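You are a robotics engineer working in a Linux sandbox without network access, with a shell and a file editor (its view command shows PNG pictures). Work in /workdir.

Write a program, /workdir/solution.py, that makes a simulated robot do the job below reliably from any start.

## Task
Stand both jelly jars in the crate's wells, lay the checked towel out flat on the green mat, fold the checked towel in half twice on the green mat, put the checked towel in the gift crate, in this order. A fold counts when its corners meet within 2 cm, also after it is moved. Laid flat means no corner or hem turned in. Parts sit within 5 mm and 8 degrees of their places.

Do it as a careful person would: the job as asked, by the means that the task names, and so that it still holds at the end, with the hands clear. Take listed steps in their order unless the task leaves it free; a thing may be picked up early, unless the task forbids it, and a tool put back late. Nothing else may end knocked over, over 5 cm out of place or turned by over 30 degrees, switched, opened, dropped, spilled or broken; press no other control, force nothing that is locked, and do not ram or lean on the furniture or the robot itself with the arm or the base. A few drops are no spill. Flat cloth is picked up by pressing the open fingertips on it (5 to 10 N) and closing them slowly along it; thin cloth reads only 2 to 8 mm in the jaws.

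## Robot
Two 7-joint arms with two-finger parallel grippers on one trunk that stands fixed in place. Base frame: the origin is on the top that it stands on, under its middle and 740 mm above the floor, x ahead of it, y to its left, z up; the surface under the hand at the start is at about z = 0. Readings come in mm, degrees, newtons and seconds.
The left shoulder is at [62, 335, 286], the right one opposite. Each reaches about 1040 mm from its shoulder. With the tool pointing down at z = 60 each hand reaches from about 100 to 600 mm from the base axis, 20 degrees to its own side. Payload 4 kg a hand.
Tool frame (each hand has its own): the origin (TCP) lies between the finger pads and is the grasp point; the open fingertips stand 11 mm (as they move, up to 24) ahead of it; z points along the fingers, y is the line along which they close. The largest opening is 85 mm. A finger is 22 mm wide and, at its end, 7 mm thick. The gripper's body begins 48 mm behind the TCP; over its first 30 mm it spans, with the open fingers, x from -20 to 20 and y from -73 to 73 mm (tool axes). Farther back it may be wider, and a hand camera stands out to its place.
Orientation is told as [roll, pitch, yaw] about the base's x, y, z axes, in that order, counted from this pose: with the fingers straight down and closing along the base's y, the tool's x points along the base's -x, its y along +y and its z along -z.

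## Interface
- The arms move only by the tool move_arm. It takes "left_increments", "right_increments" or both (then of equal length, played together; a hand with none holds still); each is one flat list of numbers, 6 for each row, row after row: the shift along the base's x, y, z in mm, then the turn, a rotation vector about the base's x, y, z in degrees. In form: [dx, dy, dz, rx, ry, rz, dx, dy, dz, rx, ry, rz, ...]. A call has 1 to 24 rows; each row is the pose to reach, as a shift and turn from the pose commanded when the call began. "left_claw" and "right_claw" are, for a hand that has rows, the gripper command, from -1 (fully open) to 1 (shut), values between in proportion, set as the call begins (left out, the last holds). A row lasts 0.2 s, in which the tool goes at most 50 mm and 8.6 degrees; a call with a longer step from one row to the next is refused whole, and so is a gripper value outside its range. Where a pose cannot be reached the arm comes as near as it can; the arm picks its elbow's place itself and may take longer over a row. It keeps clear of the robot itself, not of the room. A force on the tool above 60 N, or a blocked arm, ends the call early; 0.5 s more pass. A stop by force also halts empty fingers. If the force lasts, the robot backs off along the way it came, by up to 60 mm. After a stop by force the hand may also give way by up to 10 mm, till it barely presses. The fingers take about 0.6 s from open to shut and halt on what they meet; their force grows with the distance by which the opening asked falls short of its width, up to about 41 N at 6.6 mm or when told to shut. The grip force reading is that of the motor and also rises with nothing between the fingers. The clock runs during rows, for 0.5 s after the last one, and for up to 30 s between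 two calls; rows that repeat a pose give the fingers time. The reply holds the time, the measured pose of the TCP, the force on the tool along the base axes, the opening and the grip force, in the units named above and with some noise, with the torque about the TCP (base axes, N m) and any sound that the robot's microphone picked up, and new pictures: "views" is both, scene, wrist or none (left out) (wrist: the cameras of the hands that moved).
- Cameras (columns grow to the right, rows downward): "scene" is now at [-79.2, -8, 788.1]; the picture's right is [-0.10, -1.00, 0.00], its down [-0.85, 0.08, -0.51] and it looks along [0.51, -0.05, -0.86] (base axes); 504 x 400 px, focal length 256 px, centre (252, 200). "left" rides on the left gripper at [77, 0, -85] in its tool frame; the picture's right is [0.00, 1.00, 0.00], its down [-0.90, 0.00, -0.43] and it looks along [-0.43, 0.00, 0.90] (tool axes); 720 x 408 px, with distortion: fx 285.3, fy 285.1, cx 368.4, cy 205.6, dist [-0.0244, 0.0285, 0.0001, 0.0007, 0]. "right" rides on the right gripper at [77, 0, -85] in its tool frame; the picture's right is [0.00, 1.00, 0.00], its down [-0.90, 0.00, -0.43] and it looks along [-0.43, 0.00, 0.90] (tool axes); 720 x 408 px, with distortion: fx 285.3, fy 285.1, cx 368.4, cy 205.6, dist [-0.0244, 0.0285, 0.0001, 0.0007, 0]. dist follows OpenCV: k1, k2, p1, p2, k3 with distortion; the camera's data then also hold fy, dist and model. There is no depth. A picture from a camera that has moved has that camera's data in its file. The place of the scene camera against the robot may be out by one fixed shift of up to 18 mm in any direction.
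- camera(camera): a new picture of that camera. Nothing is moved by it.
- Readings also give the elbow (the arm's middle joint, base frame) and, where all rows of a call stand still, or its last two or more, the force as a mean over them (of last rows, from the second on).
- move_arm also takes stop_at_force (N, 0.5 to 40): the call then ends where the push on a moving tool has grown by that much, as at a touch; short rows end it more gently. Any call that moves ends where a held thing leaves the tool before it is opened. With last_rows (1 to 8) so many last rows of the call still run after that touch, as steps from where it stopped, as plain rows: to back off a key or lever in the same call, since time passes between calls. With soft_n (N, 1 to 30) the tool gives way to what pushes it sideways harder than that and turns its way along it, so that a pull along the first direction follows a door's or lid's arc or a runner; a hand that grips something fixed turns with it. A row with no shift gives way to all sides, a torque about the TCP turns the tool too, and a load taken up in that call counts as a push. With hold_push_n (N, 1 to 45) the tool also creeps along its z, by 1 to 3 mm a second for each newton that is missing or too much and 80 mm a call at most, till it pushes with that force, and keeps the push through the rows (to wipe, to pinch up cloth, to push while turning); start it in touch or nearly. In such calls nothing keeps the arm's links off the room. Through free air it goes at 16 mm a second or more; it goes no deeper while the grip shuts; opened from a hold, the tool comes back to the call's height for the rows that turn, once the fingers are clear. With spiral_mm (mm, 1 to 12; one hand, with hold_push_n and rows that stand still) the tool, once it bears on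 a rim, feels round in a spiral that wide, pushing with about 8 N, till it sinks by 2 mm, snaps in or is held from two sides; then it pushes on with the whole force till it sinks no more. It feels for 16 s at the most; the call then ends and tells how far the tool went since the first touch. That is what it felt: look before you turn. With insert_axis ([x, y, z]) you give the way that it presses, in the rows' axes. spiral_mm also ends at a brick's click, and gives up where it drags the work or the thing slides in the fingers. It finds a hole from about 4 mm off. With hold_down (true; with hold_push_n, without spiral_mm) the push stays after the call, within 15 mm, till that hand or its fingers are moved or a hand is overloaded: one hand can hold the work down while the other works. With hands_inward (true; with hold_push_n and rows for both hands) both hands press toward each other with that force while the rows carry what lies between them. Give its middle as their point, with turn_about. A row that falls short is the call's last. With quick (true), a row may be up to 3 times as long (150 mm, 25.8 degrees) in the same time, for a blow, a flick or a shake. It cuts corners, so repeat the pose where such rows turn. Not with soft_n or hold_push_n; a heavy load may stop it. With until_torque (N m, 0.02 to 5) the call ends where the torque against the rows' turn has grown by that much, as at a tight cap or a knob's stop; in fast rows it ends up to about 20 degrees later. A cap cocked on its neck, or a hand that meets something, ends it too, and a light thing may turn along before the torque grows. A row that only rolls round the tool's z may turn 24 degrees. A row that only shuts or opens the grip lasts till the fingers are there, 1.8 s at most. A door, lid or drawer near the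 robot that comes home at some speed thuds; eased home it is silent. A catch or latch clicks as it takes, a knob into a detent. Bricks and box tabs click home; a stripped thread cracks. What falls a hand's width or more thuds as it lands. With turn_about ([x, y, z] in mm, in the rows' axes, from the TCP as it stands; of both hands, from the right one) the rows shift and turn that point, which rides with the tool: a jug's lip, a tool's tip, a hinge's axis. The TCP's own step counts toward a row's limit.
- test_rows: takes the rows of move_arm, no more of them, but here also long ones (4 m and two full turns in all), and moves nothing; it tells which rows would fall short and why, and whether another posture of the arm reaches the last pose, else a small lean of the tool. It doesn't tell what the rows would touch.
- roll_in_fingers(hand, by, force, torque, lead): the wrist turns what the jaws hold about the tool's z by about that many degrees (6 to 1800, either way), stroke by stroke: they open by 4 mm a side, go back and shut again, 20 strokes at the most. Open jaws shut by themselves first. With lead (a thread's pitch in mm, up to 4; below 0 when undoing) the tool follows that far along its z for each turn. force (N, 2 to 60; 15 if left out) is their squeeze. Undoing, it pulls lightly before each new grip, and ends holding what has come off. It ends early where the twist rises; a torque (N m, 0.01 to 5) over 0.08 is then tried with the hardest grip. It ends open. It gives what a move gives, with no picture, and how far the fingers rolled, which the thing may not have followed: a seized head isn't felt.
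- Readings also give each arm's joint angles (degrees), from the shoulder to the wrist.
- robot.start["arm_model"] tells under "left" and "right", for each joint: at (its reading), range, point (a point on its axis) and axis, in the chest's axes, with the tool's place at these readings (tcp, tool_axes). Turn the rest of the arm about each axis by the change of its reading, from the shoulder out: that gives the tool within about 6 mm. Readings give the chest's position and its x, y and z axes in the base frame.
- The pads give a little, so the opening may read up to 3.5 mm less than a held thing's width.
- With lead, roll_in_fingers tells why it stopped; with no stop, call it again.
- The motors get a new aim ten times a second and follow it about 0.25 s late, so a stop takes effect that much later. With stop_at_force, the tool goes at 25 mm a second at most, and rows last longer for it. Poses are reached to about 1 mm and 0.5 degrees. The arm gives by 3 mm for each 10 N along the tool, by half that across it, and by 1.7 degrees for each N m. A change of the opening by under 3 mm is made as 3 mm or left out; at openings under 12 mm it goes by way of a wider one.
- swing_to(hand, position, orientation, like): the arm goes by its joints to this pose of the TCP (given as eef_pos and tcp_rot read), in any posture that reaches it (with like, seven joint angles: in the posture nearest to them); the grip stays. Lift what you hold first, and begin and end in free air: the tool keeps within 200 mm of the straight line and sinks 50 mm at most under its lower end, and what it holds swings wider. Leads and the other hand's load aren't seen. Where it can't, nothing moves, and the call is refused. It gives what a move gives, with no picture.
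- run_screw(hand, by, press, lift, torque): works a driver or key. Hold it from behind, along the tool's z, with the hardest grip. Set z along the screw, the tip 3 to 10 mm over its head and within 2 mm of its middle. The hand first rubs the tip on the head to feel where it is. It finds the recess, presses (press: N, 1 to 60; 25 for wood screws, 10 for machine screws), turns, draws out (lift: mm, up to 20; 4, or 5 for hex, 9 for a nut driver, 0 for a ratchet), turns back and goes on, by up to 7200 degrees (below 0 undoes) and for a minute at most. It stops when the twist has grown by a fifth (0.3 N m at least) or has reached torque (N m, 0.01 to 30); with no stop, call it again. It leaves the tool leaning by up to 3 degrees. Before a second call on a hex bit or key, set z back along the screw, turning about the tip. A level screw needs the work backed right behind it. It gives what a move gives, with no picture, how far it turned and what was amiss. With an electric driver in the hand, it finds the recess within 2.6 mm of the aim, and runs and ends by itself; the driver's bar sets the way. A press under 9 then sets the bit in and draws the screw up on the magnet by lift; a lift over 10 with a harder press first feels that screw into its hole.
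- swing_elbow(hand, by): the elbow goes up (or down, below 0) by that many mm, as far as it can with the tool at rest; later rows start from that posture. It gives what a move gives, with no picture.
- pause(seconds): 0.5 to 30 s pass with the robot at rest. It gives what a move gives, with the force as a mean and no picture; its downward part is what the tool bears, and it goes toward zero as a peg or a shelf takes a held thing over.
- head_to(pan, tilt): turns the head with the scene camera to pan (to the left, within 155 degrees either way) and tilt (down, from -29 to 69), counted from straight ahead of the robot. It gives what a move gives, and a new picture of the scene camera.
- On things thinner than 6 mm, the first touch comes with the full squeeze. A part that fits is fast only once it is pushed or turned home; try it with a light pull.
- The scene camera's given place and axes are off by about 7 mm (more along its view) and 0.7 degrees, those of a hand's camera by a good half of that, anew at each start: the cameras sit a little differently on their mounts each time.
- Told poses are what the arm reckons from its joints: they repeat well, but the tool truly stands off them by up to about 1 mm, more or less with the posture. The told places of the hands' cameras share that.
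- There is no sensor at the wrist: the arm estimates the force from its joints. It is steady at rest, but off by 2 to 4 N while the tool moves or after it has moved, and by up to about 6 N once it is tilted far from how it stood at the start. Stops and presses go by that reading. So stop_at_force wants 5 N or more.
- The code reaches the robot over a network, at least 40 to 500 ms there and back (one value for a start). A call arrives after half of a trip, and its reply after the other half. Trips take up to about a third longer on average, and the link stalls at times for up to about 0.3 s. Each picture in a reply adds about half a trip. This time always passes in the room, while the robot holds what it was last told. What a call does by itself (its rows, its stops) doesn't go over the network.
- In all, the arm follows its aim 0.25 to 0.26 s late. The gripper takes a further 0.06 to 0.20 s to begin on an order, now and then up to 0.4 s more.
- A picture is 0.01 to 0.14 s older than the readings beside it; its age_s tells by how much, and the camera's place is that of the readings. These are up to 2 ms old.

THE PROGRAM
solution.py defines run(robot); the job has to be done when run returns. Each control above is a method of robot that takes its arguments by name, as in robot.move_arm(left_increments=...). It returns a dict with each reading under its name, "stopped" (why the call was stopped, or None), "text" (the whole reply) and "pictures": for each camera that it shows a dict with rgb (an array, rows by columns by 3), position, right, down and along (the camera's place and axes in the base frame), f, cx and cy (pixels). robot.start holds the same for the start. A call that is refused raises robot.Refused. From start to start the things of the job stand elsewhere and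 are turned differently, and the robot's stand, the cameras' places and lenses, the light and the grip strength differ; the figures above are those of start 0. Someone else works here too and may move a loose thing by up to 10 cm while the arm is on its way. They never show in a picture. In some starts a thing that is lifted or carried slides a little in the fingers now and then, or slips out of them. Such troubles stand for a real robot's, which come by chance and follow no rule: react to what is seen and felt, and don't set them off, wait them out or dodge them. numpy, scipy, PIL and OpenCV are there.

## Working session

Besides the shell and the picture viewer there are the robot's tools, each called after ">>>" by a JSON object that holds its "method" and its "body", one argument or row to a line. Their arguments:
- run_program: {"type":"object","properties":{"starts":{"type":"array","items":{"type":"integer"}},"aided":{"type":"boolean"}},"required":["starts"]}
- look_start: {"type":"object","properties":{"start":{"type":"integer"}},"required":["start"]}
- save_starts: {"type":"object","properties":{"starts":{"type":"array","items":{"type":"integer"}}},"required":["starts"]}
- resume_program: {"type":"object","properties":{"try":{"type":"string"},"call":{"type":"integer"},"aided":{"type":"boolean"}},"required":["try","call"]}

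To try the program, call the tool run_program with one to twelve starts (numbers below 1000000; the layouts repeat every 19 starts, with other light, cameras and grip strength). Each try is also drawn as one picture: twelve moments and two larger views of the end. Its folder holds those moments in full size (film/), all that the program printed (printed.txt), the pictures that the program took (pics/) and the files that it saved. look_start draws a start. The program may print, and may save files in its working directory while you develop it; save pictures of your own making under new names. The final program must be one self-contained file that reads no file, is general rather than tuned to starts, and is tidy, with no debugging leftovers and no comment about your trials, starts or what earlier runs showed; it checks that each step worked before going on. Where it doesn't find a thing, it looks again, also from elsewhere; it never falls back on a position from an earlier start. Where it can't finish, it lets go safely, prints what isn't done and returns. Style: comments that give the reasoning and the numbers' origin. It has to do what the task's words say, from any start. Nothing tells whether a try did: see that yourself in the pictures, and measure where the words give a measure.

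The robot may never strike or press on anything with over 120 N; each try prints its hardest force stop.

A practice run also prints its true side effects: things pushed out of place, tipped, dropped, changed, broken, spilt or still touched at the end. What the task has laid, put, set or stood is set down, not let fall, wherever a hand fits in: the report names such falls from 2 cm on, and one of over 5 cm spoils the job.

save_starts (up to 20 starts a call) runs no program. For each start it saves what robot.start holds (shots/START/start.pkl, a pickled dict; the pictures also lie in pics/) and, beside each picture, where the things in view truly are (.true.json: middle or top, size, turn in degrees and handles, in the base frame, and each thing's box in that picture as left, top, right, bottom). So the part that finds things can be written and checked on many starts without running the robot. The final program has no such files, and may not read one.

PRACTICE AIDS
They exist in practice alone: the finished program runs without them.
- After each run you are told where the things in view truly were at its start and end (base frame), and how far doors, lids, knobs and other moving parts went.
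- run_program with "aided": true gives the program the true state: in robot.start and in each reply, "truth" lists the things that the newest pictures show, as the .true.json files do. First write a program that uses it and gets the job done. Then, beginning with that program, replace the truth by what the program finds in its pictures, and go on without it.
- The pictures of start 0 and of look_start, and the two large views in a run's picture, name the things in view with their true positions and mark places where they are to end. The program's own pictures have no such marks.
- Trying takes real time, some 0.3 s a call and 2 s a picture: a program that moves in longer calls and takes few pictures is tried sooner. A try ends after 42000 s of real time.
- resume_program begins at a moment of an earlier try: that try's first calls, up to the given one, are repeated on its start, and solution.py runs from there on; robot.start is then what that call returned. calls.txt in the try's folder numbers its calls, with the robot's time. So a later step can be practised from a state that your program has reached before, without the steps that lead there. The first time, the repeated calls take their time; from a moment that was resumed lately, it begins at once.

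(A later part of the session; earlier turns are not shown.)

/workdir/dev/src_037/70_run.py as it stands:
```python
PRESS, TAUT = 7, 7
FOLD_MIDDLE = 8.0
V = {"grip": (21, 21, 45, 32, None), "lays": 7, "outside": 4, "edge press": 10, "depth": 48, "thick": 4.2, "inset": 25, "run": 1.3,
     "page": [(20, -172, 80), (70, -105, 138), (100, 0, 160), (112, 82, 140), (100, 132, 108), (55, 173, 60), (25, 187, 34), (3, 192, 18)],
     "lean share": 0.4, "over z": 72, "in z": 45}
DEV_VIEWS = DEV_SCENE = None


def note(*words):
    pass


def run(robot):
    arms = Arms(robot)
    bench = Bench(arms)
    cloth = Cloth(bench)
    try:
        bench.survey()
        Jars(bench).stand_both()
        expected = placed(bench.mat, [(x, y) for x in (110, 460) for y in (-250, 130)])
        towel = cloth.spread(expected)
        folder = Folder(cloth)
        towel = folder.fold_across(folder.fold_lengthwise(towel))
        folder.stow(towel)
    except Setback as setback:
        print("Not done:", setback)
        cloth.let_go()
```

```bash
cd /workdir; ls; ls runs | tail -8; wc -l src/*; cat src/65_fold.py
```

```text
__pycache__
dev
pics
runs
shots
solution.py
src
start0
view
037_start4
037_start5
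037_start7
037_start9
038_start7
039_start7
040_start7
041_start7
   51 src/00_head.py
  248 src/10_view.py
    2 src/15_kinds.py
  225 src/20_towel.py
  197 src/30_arms.py
  125 src/40_bench.py
  132 src/50_jars.py
  342 src/60_cloth.py
  196 src/65_fold.py
   30 src/70_run.py
 1548 total
# ---------------------------------------------------------------- folding and stowing

def carried(poses, middle, turn, z):
    """The hands' poses, moved to a new middle and turned as one rigid pair."""
    start, pivot = middle_of(poses), np.r_[0, 0, turn]
    return {hand: hand_pose(middle + placed(pivot, pose[:2] - start), z, pose[3] + turn, placed(pivot, pose[4:]))
            for hand, pose in poses.items()}


def middle_of(poses):
    return np.mean([pose[:2] for pose in poses.values()], 0)


def joined(*stations):
    """Paths through stations, each of which gives a pose or a path for each hand."""
    return {hand: [pose for station in stations for pose in np.reshape(station[hand], (-1, 6))]
            for hand in stations[0]}


def level_pair(points, z, yaws):
    poses = {hand: level_pose(hand, points[hand], z, yaws[hand]) for hand in HANDS}
    if any(pose is None for pose in poses.values()):
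        raise Setback("the towel is out of reach")
    return poses


def laying_down(ends, way, drop):
    """Stations that lay cloth, hanging by `drop`, down along `way`. The hands go a little further
    than it is long, and they are under way as it lands, so that all layers are swept back."""
    return [{hand: shifted(pose, -back * way, pose[2] + up) for hand, pose in ends.items()}
            for back, up in ((drop + V["extra"], drop + 8), (drop - 17, drop - 44), (22, 20), (0, 0))]


class EdgeGrip:
    """The fingers astride an edge of the folded towel. A pinch from above takes the top
    layer alone; a finger that comes along the mat from outside pushes up all layers."""

    def __init__(self, held, inward, opening, thickness):
        self.held, self.inward, self.opening, self.thickness = held, inward, opening, thickness

    def pose(self, closed, z=0):
        """The pose with the fingers closed by this share. The inner finger stays where it is,
        on the cloth, and the hand tilts to keep the outer one lower by the cloth's thickness."""
        width = self.opening * (1 - closed)
        tilt = min(np.degrees(self.thickness / (width + 7)), 7.5)
        return hand_pose(self.held[:2] - width / 2 * self.inward, z, self.held[3], self.held[4:] - tilt * self.inward)


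class Folder:
    def __init__(self, cloth):
        self.cloth, self.bench, self.arms = cloth, cloth.bench, cloth.arms

    def check_reach(self, poses, *stations):
        if not self.arms.can_follow(joined(self.arms.over(poses), *stations)):
            raise Setback("the arms cannot follow the fold")

    def follow(self, stations, step):
        self.arms.move(joined(*stations), step=step, views=DEV_VIEWS)
        if not self.cloth.holds(stations[0]):
            raise Setback("the towel slipped from the fingers")

    def release(self, ways):
        """Open, with room on the side to which the held cloth falls back, and rise."""
        arms = self.arms
        arms.move({hand: [shifted(arms.pose(hand), 8 * way)] for hand, way in ways.items()},
                  dict.fromkeys(ways, 36), rest=1)
        arms.move({hand: [shifted(arms.pose(hand), z=TRAVEL)] for hand in ways}, step=25, views=DEV_VIEWS)

    def look(self, middle, size, z):
        corners = middle + (np.array(size) / 2 + 28) * [(-1, -1), (-1, 1), (1, -1), (1, 1)]
        towel = self.bench.look_at_towel(placed(self.bench.mat, corners), z)
        note("towel", towel)
        self.cloth.misfit(towel, size)
        return towel

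    def straddle(self, grips):
        arms = self.arms
        arms.move(arms.over({hand: grip.pose(0, 70) for hand, grip in grips.items()}),
                  {hand: grip.opening for hand, grip in grips.items()})
        arms.move({hand: [touching(grip.pose(0), 6)] for hand, grip in grips.items()}, step=35)
        arms.press(grips, V["edge press"], views=DEV_VIEWS)
        for closed in (0.22, 0.45, 0.7, 1):
            arms.move({hand: [grip.pose(closed, arms.pose(hand)[2])] for hand, grip in grips.items()},
                      {hand: grip.opening * (1 - closed) for hand, grip in grips.items()},
                      rest=1 + 2 * (closed == 1), hold_push_n=V["edge press"], views=DEV_VIEWS if closed == 1 else None)
        self.follow([{hand: shifted(arms.pose(hand), z=28) for hand in grips}], 15)

    def fold_lengthwise(self, towel):
        arms, mat = self.arms, self.bench.mat
        near_right, far_right, far_left, near_left = towel.quad()
        points = {"left": towel.halfway(far_left, near_left, V["inset"]), "right": towel.halfway(near_right, far_right, V["inset"])}
        across = bearing(points["left"] - points["right"])
        poses = level_pair(points, 0, {"left": across, "right": across - 360})
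        half = dist(*points.values()) / 2
        drop, back = TOWEL_SHORT / 2 - 25, -heading(mat[2])
        ends = level_pair({hand: placed(mat, STRIP + (19 - TOWEL_SHORT / 4, SIDE[hand] * half)) for hand in HANDS}, 14,
                          {"left": mat[2] + 90, "right": mat[2] - 270})
        start, *down = laying_down(ends, back, drop)
        up = [{hand: shifted(pose, z=start[hand][2]) for hand, pose in poses.items()}, start]
        self.check_reach(poses, *up, *down)
        arms.move(arms.over({hand: shifted(pose, z=60) for hand, pose in poses.items()}), dict.fromkeys(HANDS, 51))
        arms.move({hand: [touching(pose, 6)] for hand, pose in poses.items()}, step=35)
        arms.press(HANDS, PRESS + 1)
        arms.move(dict.fromkeys(HANDS, []), dict.fromkeys(HANDS, 0), rest=4, hold_push_n=PRESS + 1)
        self.follow([{hand: shifted(arms.pose(hand), z=28) for hand in HANDS}], 15)
        self.follow(up, 30)
        self.follow(down, 24)
        self.release(dict.fromkeys(HANDS, back))
        return self.look_at_strip()

    def look_at_strip(self):
        return self.look(STRIP, (TOWEL_SHORT / 2, TOWEL_LONG), 6.0)

    def look_at_square(self):
        return self.look(SQUARE, (TOWEL_SHORT / 2, TOWEL_LONG / 2), 10.0)

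    def bare_bottom_hem(self, hem, out):
        arms = self.arms
        def leaning(lean, point, gap=0):
            return on_edge(hand_pose(hem, 0, bearing(out), lean * out), point, gap)
        contact = hem - V["contact"] * out
        arms.move(arms.over({"right": leaning(V["drag lean"], contact, 50)}), {"right": 51})
        arms.move({"right": [leaning(V["drag lean"], contact, 3)]}, step=25, rest=1)
        arms.press(["right"], V["drag press"], views=DEV_VIEWS)
        drag = V["drag"]
        for _ in range(3):
            contact = contact - drag * out
            arms.move({"right": [shifted(arms.pose("right"), -drag * out)]}, step=5, rest=2, views="wrist")
            outer = contact + 22 * out
            spots = outer + np.outer([-52, -48, -44, 44, 48, 52], left_of(out))
            shift, good = find_steps(self.bench.view("right"), (1, 0, 0), spots, np.tile(out, (6, 1)), MAT.height + 2, 14, 0.3)
            note("hem", outer, shift, good)
            drag = V["bite"] - np.median(shift[good]) if good.any() else 0
            if drag < 2:
                break
        below = arms.pose("right")[2] - leaning(V["drag lean"], contact)[2]
        rock = [leaning(0.01, outer)] + [leaning(lean, outer) for lean in np.linspace(4, V["lean"], 5)]
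        arms.move({"right": [shifted(pose, z=pose[2] + below) for pose in rock]}, rest=2, hold_push_n=PRESS + 1, views=DEV_VIEWS)

    def fold_across(self, strip):
        arms, mat = self.arms, self.bench.mat
        near_right, far_right, far_left, near_left = strip.quad()
        crease, hem = strip.halfway(near_left, near_right, V["depth"]), strip.halfway(far_right, far_left, 0)
        out = unit(hem - crease)
        poses = {"left": level_pose("left", crease, 0, bearing(out)), "right": hand_pose(hem - 22 * out, 0, bearing(out), V["lean"] * out)}
        drop, way = TOWEL_LONG / 2 - 25, left_of(heading(mat[2]))
        ends = carried(poses, placed(mat, SQUARE + (0, TOWEL_LONG / 4 - 19)), mat[2] - bearing(out), 16)
        start, *down = laying_down(ends, way, drop)
        self.check_reach(poses, start, *down)
        self.bare_bottom_hem(hem, out)
        arms.move(arms.over({"left": shifted(poses["left"], z=60)}), {"left": 51})
        arms.move({"left": [touching(poses["left"], 6)]}, step=35)
        arms.press(HANDS, PRESS + 1, views=DEV_VIEWS)
        arms.move(dict.fromkeys(HANDS, []), dict.fromkeys(HANDS, 0), rest=4, hold_push_n=PRESS + 1, views=DEV_VIEWS)
        self.follow([{hand: shifted(arms.pose(hand), z=28) for hand in HANDS}], 15)
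        poses = {hand: arms.pose(hand) for hand in HANDS}
        ends = carried(poses, middle_of(ends), mat[2] - bearing(out), 16)
        start, *down = laying_down(ends, way, drop)
        self.follow([{hand: shifted(pose, z=start[hand][2]) for hand, pose in poses.items()}, start], 25)
        DEV_CHECK(60)
        self.follow(down, 24)
        self.release(dict.fromkeys(HANDS, way))
        return self.look_at_square()

    def stow(self, square):
        arms, bench = self.arms, self.bench
        _, _, far, near = square.quad()
        along = unit(near - far)
        inward = left_of(along)
        held = level_pose("right", square.inside_edge((far + near) / 2, inward, V["stow depth"]), 0, bearing(-along))
        grip = EdgeGrip(held, inward, V["stow depth"] + V["outside"], V["stow thick"])
        poses, drop = {"right": grip.pose(1)}, TOWEL_LONG / 2 - V["stow depth"]
        ends = carried({"right": held}, placed(bench.crate, (V["stow end"], 0)), bench.crate[2] - 90 - held[3], 22)
        start, *down = laying_down(ends, heading(bench.crate[2]), drop)
        here, z = middle_of(poses), drop + CRATE.height + 35
        up = [carried(poses, here + 0.15 * drop * inward, 0, 0.6 * drop), carried(poses, here + 0.7 * drop * inward, 0, z)]
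        over = [{"right": shifted(start["right"], z=z)}, start]
        arms.move(arms.over({"left": hand_pose((430, 520), 300, 90)}))
        self.check_reach({"right": grip.pose(0)}, *up, *over, *down)
        self.straddle({"right": grip})
        self.follow(up, 25)
        self.follow(over, 25)
        self.follow(down, 24)
        self.release({"right": heading(bench.crate[2])})
        bench.look({"right": camera_pose(bench.crate[:2] + (0, -60), 340, -90, 15)})


def on_edge(pose, point, gap):
    """The leaning pose with the open fingertips' lower edge `gap` along the fingers short of a point on the mat."""
    _, axes = tool_frame(pose)
    across = axes[:, 0] * np.sign(axes[2, 0])
    return np.r_[np.r_[point, MAT.height + 2] + 11 * across + (3.4 - gap) * axes[:, 2], pose[3:]]


STRIP, SQUARE = np.array([95.0, 15]), np.array([95.0, 100])
```

```bash
cd /workdir; cat src/30_arms.py; cat src/70_run.py; cat dev/z2.py; cat dev/build.sh; cat dev/show.sh
```

```text
# ---------------------------------------------------------------- moving the arms

def hand_pose(xy, z, yaw, lean=(0, 0)):
    """A pose is the place of the shut fingertips, the hand's yaw, and how far the
    wrist leans from upright towards x and y. The fingers close across the yaw's heading."""
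    return np.array([xy[0], xy[1], z, yaw, lean[0], lean[1]], float)


def shifted(pose, by=(0, 0), z=None):
    return hand_pose(pose[:2] + by, pose[2] if z is None else z, pose[3], pose[4:])


def tool_frame(pose):
    lean = Rotation.from_rotvec([-pose[5], pose[4], 0], degrees=True)
    axes = (lean * Rotation.from_euler("z", pose[3], degrees=True)).as_matrix() @ FINGERS_DOWN
    return pose[:3] - FINGER * axes[:, 2], axes


def camera_pose(xy, z, yaw, pitch):
    """The pose that puts a hand's camera at a place; at CAMERA_TILT it looks straight down."""
    pose = hand_pose((0, 0), 0, yaw, pitch * heading(yaw))
    tcp, axes = tool_frame(pose)
    pose[:3] = np.r_[xy, z] - tcp - axes @ CAMERA
    return pose


def wrist_offset(hand, pose):
    """The way from the shoulder to the wrist, whose length the elbow limits."""
    lean = np.radians(np.hypot(*pose[4:]))
    up = np.r_[np.sin(lean) * unit(pose[4:]), np.cos(lean)]
    return pose[:3] + (FINGER + WRIST) * up - (62, 335 * SIDE[hand], 286)


def in_reach(hand, pose, margin=6):
    span = np.linalg.norm(wrist_offset(hand, pose))
    return NEAREST + margin < span < FARTHEST - margin


def leaned_into_reach(hand, pose):
    pose = pose.copy()
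    while not in_reach(hand, pose, 0) and np.hypot(*pose[4:]) < 55:
        offset = wrist_offset(hand, pose)
        step = unit(offset[:2]) * (0.5 if np.linalg.norm(offset) < 2 * NEAREST else -0.5)
        pose[4:] += step
        if step @ offset[:2] < 0 and np.linalg.norm(offset[:2]) < 50:
            break
    return pose


def level_pose(hand, xy, z, yaw):
    """The most upright pose in reach that keeps both fingertips level, or None.
    Leaning far towards the camera's side would lower the camera onto the table."""
    for lean in sorted(range(-24 - int(z / 2.5), 46), key=abs):
        pose = hand_pose(xy, z, yaw, lean * heading(yaw))
        if in_reach(hand, pose):
            return pose
    return None


def gap_between(poses):
    """The room between the two hands, each taken as the balls of HAND_HULL."""
    left, right = (tcp + HAND_HULL[:, :3] @ axes.T for tcp, axes in map(tool_frame, poses.values()))
    return (dist(left[:, None], right) - HAND_HULL[:, 3:] - HAND_HULL[:, 3]).min()


def subdivided(ways, step, turn):
    """Waypoints (hands by points by 6) with points put in between, in step for all hands."""
    points = [ways[:, 0]]
    for a, b in zip(np.moveaxis(ways[:, :-1], 1, 0), np.moveaxis(ways[:, 1:], 1, 0)):
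        angle = np.abs(b[:, 3] - a[:, 3]) + dist(a[:, 4:], b[:, 4:])
        count = int(max(dist(a[:, :3], b[:, :3]).max() / step, angle.max() / turn)) + 1
        points += list(np.linspace(a, b, count + 1)[1:])
    return np.stack(points, 1)


def increments(frames, origin):
    """Rows for the robot. Turns are counted on past half a circle, so that the
    way from row to row is the short one."""
    rows, last = [], np.zeros(3)
    for tcp, axes in frames:
        turn = Rotation.from_matrix(axes @ origin[1].T).as_rotvec(degrees=True)
        last = min(turn, turn - 360 * unit(turn), key=lambda option: dist(option, last))
        rows += [*(tcp - origin[0]), *last]
    return [float(value) for value in rows]


HAND_HULL = np.array([(0, 0, z, 48) for z in range(-90, -340, -40)]
                     + [(0, y, -55, 25) for y in (-42, 0, 42)] + [(75, 0, -95, 30)], float)
ELBOW_OUT = {"left": [-10, 25, -45, 90, 18, 75, 55], "right": [-45, 25, -50, 90, 22, 75, 55]}


class Arms:
    """Moves the hands along paths: a dict that gives a list of poses for each hand."""

    def __init__(self, robot):
        self.robot, self.reading = robot, robot.start

    def frame(self, hand):
        turn = Rotation.from_euler("xyz", self.reading[hand + "_tcp_rot"], degrees=True)
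        return np.array(self.reading[hand + "_eef_pos"], float), turn.as_matrix() @ FINGERS_DOWN

    def pose(self, hand):
        tcp, axes = self.frame(hand)
        tip, up = tcp + FINGER * axes[:, 2], -axes[:, 2]
        lean = unit(up[:2]) * np.degrees(np.arccos(min(up[2], 1)))
        upright = Rotation.from_rotvec([lean[1], -lean[0], 0], degrees=True).apply(-axes[:, 0])
        return hand_pose(tip, tip[2], wrapped(bearing(upright), 130 * SIDE[hand]), lean)

    def width(self, hand):
        return self.reading[hand + "_grip_width"]

    def rows(self, paths, step, turn):
        """The poses of each hand row by row, leaned where the arm needs it."""
        count = max(map(len, paths.values())) + 1
        ways = [[self.pose(hand), *path] for hand, path in paths.items()]
        ways = subdivided(np.array([way + way[-1:] * (count - len(way)) for way in ways]), step, turn)
        for hand, way in zip(paths, ways):
            way[1:] = np.reshape([leaned_into_reach(hand, pose) for pose in way[1:]], (-1, 6))
        return dict(zip(paths, subdivided(ways, step, turn)[:, 1:]))

    def can_follow(self, paths):
        step = 120
        while max(map(len, (rows := self.rows(paths, step, step / 2)).values())) > 24:
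            step *= 1.3
        try:
            reply = self.robot.test_rows(**{
                hand + "_increments": increments(map(tool_frame, way), self.frame(hand))
                for hand, way in rows.items()})
        except self.robot.Refused:
            return False
        return "fall short" not in reply["text"]

    def move(self, paths, openings=None, step=45, rest=0, views=None, **options):
        """Follow the paths, at most `step` mm a row, then stand for `rest` rows. The
        openings are set at the outset. Returns False where a guarded move is stopped."""
        rows = self.rows({hand: path or [self.pose(hand)] for hand, path in paths.items()}, step, 8.2)
        frames = {hand: [tool_frame(pose) for pose in [*way, *way[-1:].repeat(rest, 0)]]
                  for hand, way in rows.items()}
        origins = {hand: self.frame(hand) for hand in paths}
        for hand, opening in (openings or {}).items():
            options[hand + "_claw"] = 1 - 2 * opening / OPEN
        count = max(map(len, frames.values()))
        for first in range(0, count, 24):
            for hand, way in frames.items():
                options[hand + "_increments"] = increments(way[first:first + 24], origins[hand])
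                origins[hand] = way[first:first + 24][-1]
            if views and first + 24 >= count:
                options["views"] = views
            self.reading = self.robot.move_arm(**options)
            if self.reading["stopped"] and not ("hold_push_n" in options and "left the tool" in self.reading["stopped"]):
                if "stop_at_force" in options:
                    return False
                raise Setback(self.reading["stopped"])
        if "hold_push_n" not in options:
            for hand, way in rows.items():
                # The first move after a press ends a few mm off in height.
                if (np.abs(self.pose(hand) - way[-1]) > (8, 8, 15, 6, 6, 6)).any():
                    raise Setback(f"the {hand} hand fell short")
        return True

    def press(self, hands, force, **options):
        """Creep down until each hand bears on what is below it. The push outlasts the call."""
        for _ in range(3):
            self.move(dict.fromkeys(hands, []), rest=5, hold_push_n=force, **options)
            if all(self.reading[hand + "_contact_force"][2] > force - 2 for hand in hands):
                return

    def try_move(self, *args, **options):
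        """For the way out of a setback, where a further stop is no reason to stay."""
        try:
            return self.move(*args, **options)
        except (Setback, self.robot.Refused):
            return False

    def swing(self, hand, pose):
        """Go to a pose with the elbow up and outward. Rows let it drift, in the end
        into the other arm's way or round behind the shoulder."""
        tcp, axes = tool_frame(pose)
        turn = Rotation.from_matrix(axes @ FINGERS_DOWN).as_euler("xyz", degrees=True)
        drift = np.subtract(self.reading[hand + "_joint angles"], ELBOW_OUT[hand])[:3]
        if dist(tcp, self.frame(hand)[0]) > 10 or np.abs(drift).max() > 30:
            try:
                self.reading = self.robot.swing_to(hand=hand, position=tcp.tolist(),
                                                   orientation=turn.tolist(), like=ELBOW_OUT[hand])
            except self.robot.Refused:
                self.try_move(self.over({hand: pose}))

    def over(self, poses):
        """Paths that rise clear of jars and cloth, cross over and come down to the poses."""
        paths = {}
        for hand, pose in poses.items():
            start, end = (shifted(p, z=max(p[2], TRAVEL)) for p in (self.pose(hand), pose))
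            # The turn is over before the hands come close to each other.
            paths[hand] = [start, np.r_[0.3 * start[:3] + 0.7 * end[:3], end[3:]], end, pose]
        return paths


PRESS, TAUT = 7, 7
FOLD_MIDDLE = 8.0
V = {"grip": (18, 35, 90, 50, None), "lays": 9, "outside": 8, "edge press": 10, "depth": 18, "lean": 25, "bite": 5, "contact": 13, "drag": 16, "drag lean": -8, "drag press": 6, "hem depth": 30, "thick": 4.2, "inset": 25,
     "extra": 37, "stow half": 48, "stow depth": 36, "stow thick": 6, "stow end": 45}
DEV_VIEWS = DEV_SCENE = None


def DEV_CHECK(limit):
    pass


def note(*words):
    pass


def run(robot):
    arms = Arms(robot)
    bench = Bench(arms)
    cloth = Cloth(bench)
    try:
        bench.survey()
        Jars(bench).stand_both()
        expected = placed(bench.mat, [(x, y) for x in (110, 460) for y in (-250, 130)])
        towel = cloth.spread(expected)
        folder = Folder(cloth)
        towel = folder.fold_across(folder.fold_lengthwise(towel))
        folder.stow(towel)
    except Setback as setback:
        print("Not done:", setback)
        cloth.let_go()
def _run(robot):
    arms = Arms(robot); bench = Bench(arms); cloth = Cloth(bench); bench.survey()
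    folder = Folder(cloth)
    strip = bench.towel_in(bench.view("right"), placed(bench.mat, STRIP), 6.0); note("towel", strip)
    bench.park()
    folder.stow(folder.fold_across(strip))
def setup(k):
    global DEV_VIEWS, DEV_SCENE
    DEV_VIEWS, DEV_SCENE = "both", "both"
    resumed([284.7,-270,0],[303,135.9,0],[-0.8,0.9,-3.3,0.2,-0.4,0],[-0.9,-0.2,5,-0.3,-0.1,-0.2])
def DEV_CHECK(limit):
    c = np.array(_S["truth"]["checked towel"]["own_corners"], float)
    if dist(c[:, None], c).max() > limit: raise Setback("corners apart")
#!/bin/bash
# build.sh [setup file]: with a setup file, a development build
cd /workdir
if [ -n "$1" ]; then cat src/*.py dev/draw.py dev/hook.py $1 > solution.py; else cat src/*.py > solution.py; fi
python3 -m py_compile solution.py && wc -l solution.py
#!/bin/bash
cd /workdir; date; r=${1:-$(ls runs | tail -1)}; echo $r
sed -E 's/ q\[[^]]*\]//g; s/\{[^}]*\}//; s/ +/ /g; s/\[ /[/g; s/, /,/g' runs/$r/log.txt | grep -v -E "^ File|^ [~^ ]+$|test every|park.swing" | awk '!(/^ open/ && $0==last){print} /^ open/{last=$0}' | cut -c1-220
```

```bash
cd /workdir; cat src/00_head.py src/10_view.py src/15_kinds.py
```

```text
"""Stand two jars in the crate's wells, spread the towel on the mat, fold it twice
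and lay it in the crate. Lengths are in mm, angles in degrees, all in the base frame."""

import itertools

import cv2
import numpy as np
from scipy import ndimage
from scipy.optimize import least_squares
from scipy.spatial.transform import Rotation


class Box:
    """A kind of rectangular thing: its size, and the mix in which it stands out
    from the grey table by at least twice `contrast`."""

    def __init__(self, size, height, mix, contrast):
        self.size, self.height, self.mix, self.contrast = np.array(size), height, mix, contrast


WORK_AREA = ((0, -750), (800, 600))
FINGER_SHADOWS = [np.array([
    (232, 242), (278, 242), (278, 305), (232, 400), (505, 400), (452, 305), (452, 242), (498, 242),
    (545, 305), (600, 322), (720, 385), (720, 408), (0, 408), (0, 385), (130, 322), (185, 305)])]
LABEL_RADIUS, LID_RADIUS = 21.0, 25.5

PERIOD = 36.0

HEM_PHASE = 13.7
TOWEL_LONG, TOWEL_SHORT = 436.0, 297.0

HANDS = ("left", "right")
SIDE = {"left": 1, "right": -1}
FINGERS_DOWN = np.diag([-1.0, 1, -1])
FINGER = 23.0
WRIST = 310.0
CAMERA = np.array([77.0, 0, -85])
CAMERA_TILT = 25.5
NEAREST, FARTHEST = 272.0, 700.0
OPEN = 85.0
TRAVEL = 140.0

JAR_RADIUS, JAR_HEIGHT, JAR_GRASP = 28.0, 82.0, 41.0
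CRATE_FLOOR = 5.0
WELLS = np.array([(136.5, -67), (136.5, 67)])
BAY_MIDDLE, BAY_SIZE = np.array([-34.0, 0]), np.array([267.0, 196])


class Setback(Exception):
    """A step did not come off; the message says what was seen or felt."""

# ---------------------------------------------------------------- pictures

def unit(v):
    v = np.asarray(v, float)
    return v / (np.linalg.norm(v, axis=-1, keepdims=True) + 1e-12)


def heading(degrees):
    return np.array([np.cos(np.radians(degrees)), np.sin(np.radians(degrees))])


def bearing(v):
    return np.degrees(np.arctan2(v[1], v[0]))


def left_of(v):
    return np.asarray(v)[..., ::-1] * [-1, 1]


def dist(a, b):
    return np.linalg.norm(np.subtract(a, b), axis=-1)


def at_height(xy, z):
    xy = np.asarray(xy, float)
    return np.concatenate([xy, np.broadcast_to(z, xy.shape[:-1])[..., None]], -1)


def placed(pose, local):
    """Table points from points in the frame of a thing at pose (x, y, turn)."""
    along = heading(pose[2])
    return pose[:2] + np.asarray(local, float) @ [along, left_of(along)]


def local_to(pose, xy):
    along = heading(pose[2])
    return (np.asarray(xy, float) - pose[:2]) @ np.array([along, left_of(along)]).T


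def wrapped(degrees, middle=0):
    return (degrees - middle + 180) % 360 - 180 + middle


def disc(radius):
    return cv2.getStructuringElement(cv2.MORPH_ELLIPSE, (2 * int(radius) + 1,) * 2)


def blur(image, sigma):
    return cv2.GaussianBlur(np.asarray(image, np.float32), (0, 0), sigma)


class View:
    """A picture and its camera. Colours are compared as logarithms of channel
    ratios, which shadows and exposure leave alone."""

    def __init__(self, picture, camera, mount=np.zeros(6)):
        self.camera = camera
        self.told_place = np.array(picture["position"], float)
        self.told_axes = np.array([picture[k] for k in ("right", "down", "along")], float)
        self.focal = np.array([picture["f"], picture.get("fy", picture["f"])])
        self.centre = np.array([picture["cx"], picture["cy"]])
        self.lens = list(picture.get("dist", [0.0] * 5))
        self.rgb = np.asarray(picture["rgb"], np.float32)
        self.clear = np.ones(self.rgb.shape[:2], np.float32)
        if camera != "scene":
            for finger in FINGER_SHADOWS:
                cv2.fillPoly(self.clear, [finger], 0.0)
        self.set_mount(mount)

    def set_mount(self, mount):
        """Correct the told pose by a shift (mm) and turn (degrees) in camera axes."""
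        self.place = self.told_place + mount[:3] @ self.told_axes
        self.axes = Rotation.from_rotvec(mount[3:], degrees=True).as_matrix() @ self.told_axes

    def pixels(self, points):
        ray = (points - self.place) @ self.axes.T
        x, y = np.moveaxis(ray[..., :2] / np.maximum(ray[..., 2:], 1.0), -1, 0)
        k1, k2, p1, p2, k3 = self.lens
        r = np.minimum(x * x + y * y, 4.0)
        radial = 1 + r * (k1 + r * (k2 + r * k3))
        return self.centre + self.focal * np.stack(
            [x * radial + 2 * p1 * x * y + p2 * (r + 2 * x * x),
             y * radial + 2 * p2 * x * y + p1 * (r + 2 * y * y)], -1)

    def sample(self, points):
        """The colours at a 2-D array of base points, and which of them are in sight."""
        uv = self.pixels(points).astype(np.float32)
        rgb = cv2.remap(self.rgb, uv, None, cv2.INTER_LINEAR, borderMode=cv2.BORDER_REPLICATE)
        return rgb, cv2.remap(self.clear, uv, None, cv2.INTER_LINEAR) > 0.99


def log_ratio(rgb, over, under):
    # The offset keeps the grain of dark pixels from looking like colour.
    return np.log((rgb[..., over] + 6) / (rgb[..., under] + 6))


def share(rgb, mix):
    """A mix of the channels relative to the brightness."""
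    return rgb @ np.float32(mix) / (rgb.mean(-1) + 6)


class Plan:
    """A view redrawn as seen from straight above on the plane at height z;
    columns run along x and rows along y."""

    def __init__(self, view, low, high, z, step):
        self.low, self.step = np.array(low, float), step
        xs, ys = (np.arange(a, b, step) for a, b in zip(low, high))
        self.xy = np.stack(np.meshgrid(xs, ys), -1)
        self.rgb, self.seen = view.sample(at_height(self.xy, z))

    def read(self, image, xy):
        index = (np.asarray(xy) - self.low) / self.step
        flat = ndimage.map_coordinates(np.asarray(image, np.float32),
                                       index.reshape(-1, 2).T[::-1], order=1)
        return flat.reshape(index.shape[:-1])

    def inside(self, pose, size):
        return (np.abs(local_to(pose, self.xy)) < np.asarray(size) / 2).all(-1)


# ---------------------------------------------------------------- mat, crate and jars

def find_box(view, kind):
    """The rough pose of the mat or the crate: a patch of its size and colour
    with another colour all round it. None if there is none in the picture."""
    plan = Plan(view, *WORK_AREA, kind.height / 2, 5.0)
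    tone = share(plan.rgb, kind.mix)
    vote = np.where(plan.seen, np.clip(tone / kind.contrast - 1, -1, 1), 0)
    reach = np.arange(-70, 71) * plan.step
    grid = np.stack(np.meshgrid(reach, reach), -1)
    best, pose = 0.8, None
    for turn in range(-45, 46, 5):
        out = np.abs(grid @ np.array([heading(turn), left_of(heading(turn))]).T) - kind.size / 2
        patch, border = out.max(-1) < 0, np.abs(out.max(-1) - 20) < 12
        score = cv2.filter2D(vote, -1, patch / patch.sum() - border / border.sum(),
                             borderType=cv2.BORDER_CONSTANT)
        if score.max() > best:
            best, pose = score.max(), np.r_[plan.xy.reshape(-1, 2)[score.argmax()], turn]
    return pose


def box_outline(kind):
    """Points along a box's upper outer edge in its own frame, and their outward normals."""
    points, normals = [], []
    for normal in np.array([[1.0, 0], [0, 1], [-1, 0], [0, -1]]):
        half = np.abs(left_of(normal)) @ kind.size / 2 - 12
        run = np.arange(-half, half, 8.0)[:, None]
        points += list(normal * kind.size / 2 + run * left_of(normal))
        normals += [normal] * len(run)
    return np.array(points), np.array(normals)


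def find_steps(view, mix, points, outward, z, reach, least):
    """How far along `outward` from each point a mix of the channels drops most
    steeply, and whether it drops there by the share `least` of the brightness."""
    offsets = np.arange(-reach - 4, reach + 4.1, 0.5)
    rgb, seen = view.sample(at_height(points[:, None] + offsets[:, None] * outward[:, None], z))
    level = ndimage.gaussian_filter1d(rgb @ np.float32(mix), 2, axis=1)
    drop = level[:, :-10] - level[:, 10:]
    # The centre of the slope, unlike its peak, stays put in a grainy picture.
    slope = np.maximum(-np.gradient(level, axis=1), 0) ** 2
    slope *= np.abs(np.arange(len(offsets)) - 5 - drop.argmax(1)[:, None]) <= 6
    good = seen.all(1) & (drop.max(1) > least * rgb.mean((1, 2)))
    return slope @ offsets / (slope.sum(1) + 1e-9), good


def fit_boxes(views, boxes, mounts=None):
    """Refine the poses in `boxes` (kind: pose) on their outlines in the views and,
    if `mounts` is given, the hand cameras' mounting errors with them: seen from
    opposite sides, a mounting error shifts an outline in opposite directions.
    Returns for each box how many points fit to a pixel, in the direction that has fewer."""
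    kinds, cameras = list(boxes), list(mounts or {})

    def unpack(x):
        for i, kind in enumerate(kinds):
            boxes[kind] = x[3 * i:3 * i + 3].copy()
        for camera, mount in zip(cameras, x[3 * len(kinds):].reshape(-1, 6)):
            mounts[camera] = mount.copy()
        for view in views:
            if view.camera in cameras:
                view.set_mount(mounts[view.camera])

    def misfits(x):
        unpack(x)
        return [((view.pixels(at_height(placed(boxes[kind], local), z)) - found) * across).sum(-1)
                for view, kind, local, z, found, across in edges]

    def residuals(x):
        # The cameras are told to within about 4 mm and 0.4 degrees.
        prior = x[3 * len(kinds):].reshape(-1, 6) / [3, 3, 5, 0.4, 0.4, 0.4]
        misfit = np.concatenate(misfits(x))
        return np.r_[misfit / (1 + (misfit / slack) ** 2) ** 0.35, prior.ravel()]

    x = np.concatenate([boxes[k] for k in kinds] + [mounts[c] for c in cameras])
    for reach, slack in ((22, 4.0), (8, 1.0), (4, 0.5)):
        edges = []
        for view, kind in itertools.product(views, kinds):
            local, normals = box_outline(kind)
            points = placed(boxes[kind], local)
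            outward = placed(boxes[kind], normals) - boxes[kind][:2]
            # Where the camera sees a wall from outside, the outline is that wall's foot.
            z = kind.height * (((view.place[:2] - points) * outward).sum(1) < 0)
            shift, good = find_steps(view, kind.mix, points, outward, z[:, None], reach, kind.contrast)
            found = points + shift[:, None] * outward
            uv = view.pixels(at_height(found, z))
            across = left_of(unit(view.pixels(at_height(found + left_of(outward), z)) - uv))
            edges.append((view, kind, local[good], z[good], uv[good], across[good]))
        if sum(len(edge[2]) for edge in edges) < 20:
            return dict.fromkeys(kinds, 0)
        x = least_squares(residuals, x, x_scale="jac", max_nfev=15).x
    fitting = {kind: np.zeros(2) for kind in kinds}
    for (_, kind, local, *_), misfit in zip(edges, misfits(x)):
        fitting[kind] += (np.abs(local[np.abs(misfit) < 1]) == kind.size / 2).sum(0)
    return {kind: counts.min() for kind, counts in fitting.items()}


def find_lids(view, low, high, z):
    """The centres of the jar lids at height z: a white label in a gold ring. Glare
    can bleach part of the ring, and there the white ends at the lid's edge instead."""
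    plan = Plan(view, low, high, z, 2.0)
    yellow = share(plan.rgb, (0.5, 0.5, -1))
    x, y = np.meshgrid(*[np.arange(-15, 16) * plan.step] * 2)
    radius, sector = np.hypot(x, y), (np.arctan2(y, x) / np.pi * 4) // 1 % 8
    gold = []
    for k in range(8):
        ring = (sector == k) & (radius > LABEL_RADIUS) & (radius < LID_RADIUS)
        label = (sector == k) & (np.abs(radius - LABEL_RADIUS + 6) < 3)
        gold.append(cv2.filter2D(yellow, -1, ring / ring.sum() - label / label.sum()))
    gold = np.sort(gold, 0)
    score = np.minimum(gold, 0.4).mean(0) * (gold[0] > -0.1)
    score *= cv2.erode(plan.seen.astype(np.uint8), disc(13))
    spokes = heading(np.arange(0, 360, 7.5)).T
    nudges = np.stack(np.meshgrid(*[np.arange(-6, 6.1, 0.25)] * 2), -1).reshape(-1, 1, 2)
    lids = []
    for centre in plan.xy[(score > 0.12) & (score == cv2.dilate(score, disc(15)))]:
        for _ in range(2):
            start = centre + (LABEL_RADIUS + 2) * spokes
            shift, good = find_steps(view, (-0.2, 0, 1), start, spokes, z, 5, 0.1)
            radii = dist(start + shift[:, None] * spokes, centre + nudges)
            off = np.minimum(np.abs(radii - LABEL_RADIUS), np.abs(radii - LID_RADIUS) + 0.2)
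            best = (np.minimum(off, 1.5) ** 2 * good).sum(1).argmin()
            centre = centre + nudges[best, 0]
        if (good & (off[best] < 1.2)).mean() > 0.65 and all(dist(centre, c) > 30 for c in lids):
            lids.append(centre)
    return lids


MAT = Box((390.0, 540.0), 2.0, (-0.6, 1, -0.4), 0.1)
CRATE = Box((347.0, 208.0), 40.0, (1, 0, -1), 0.3)
```

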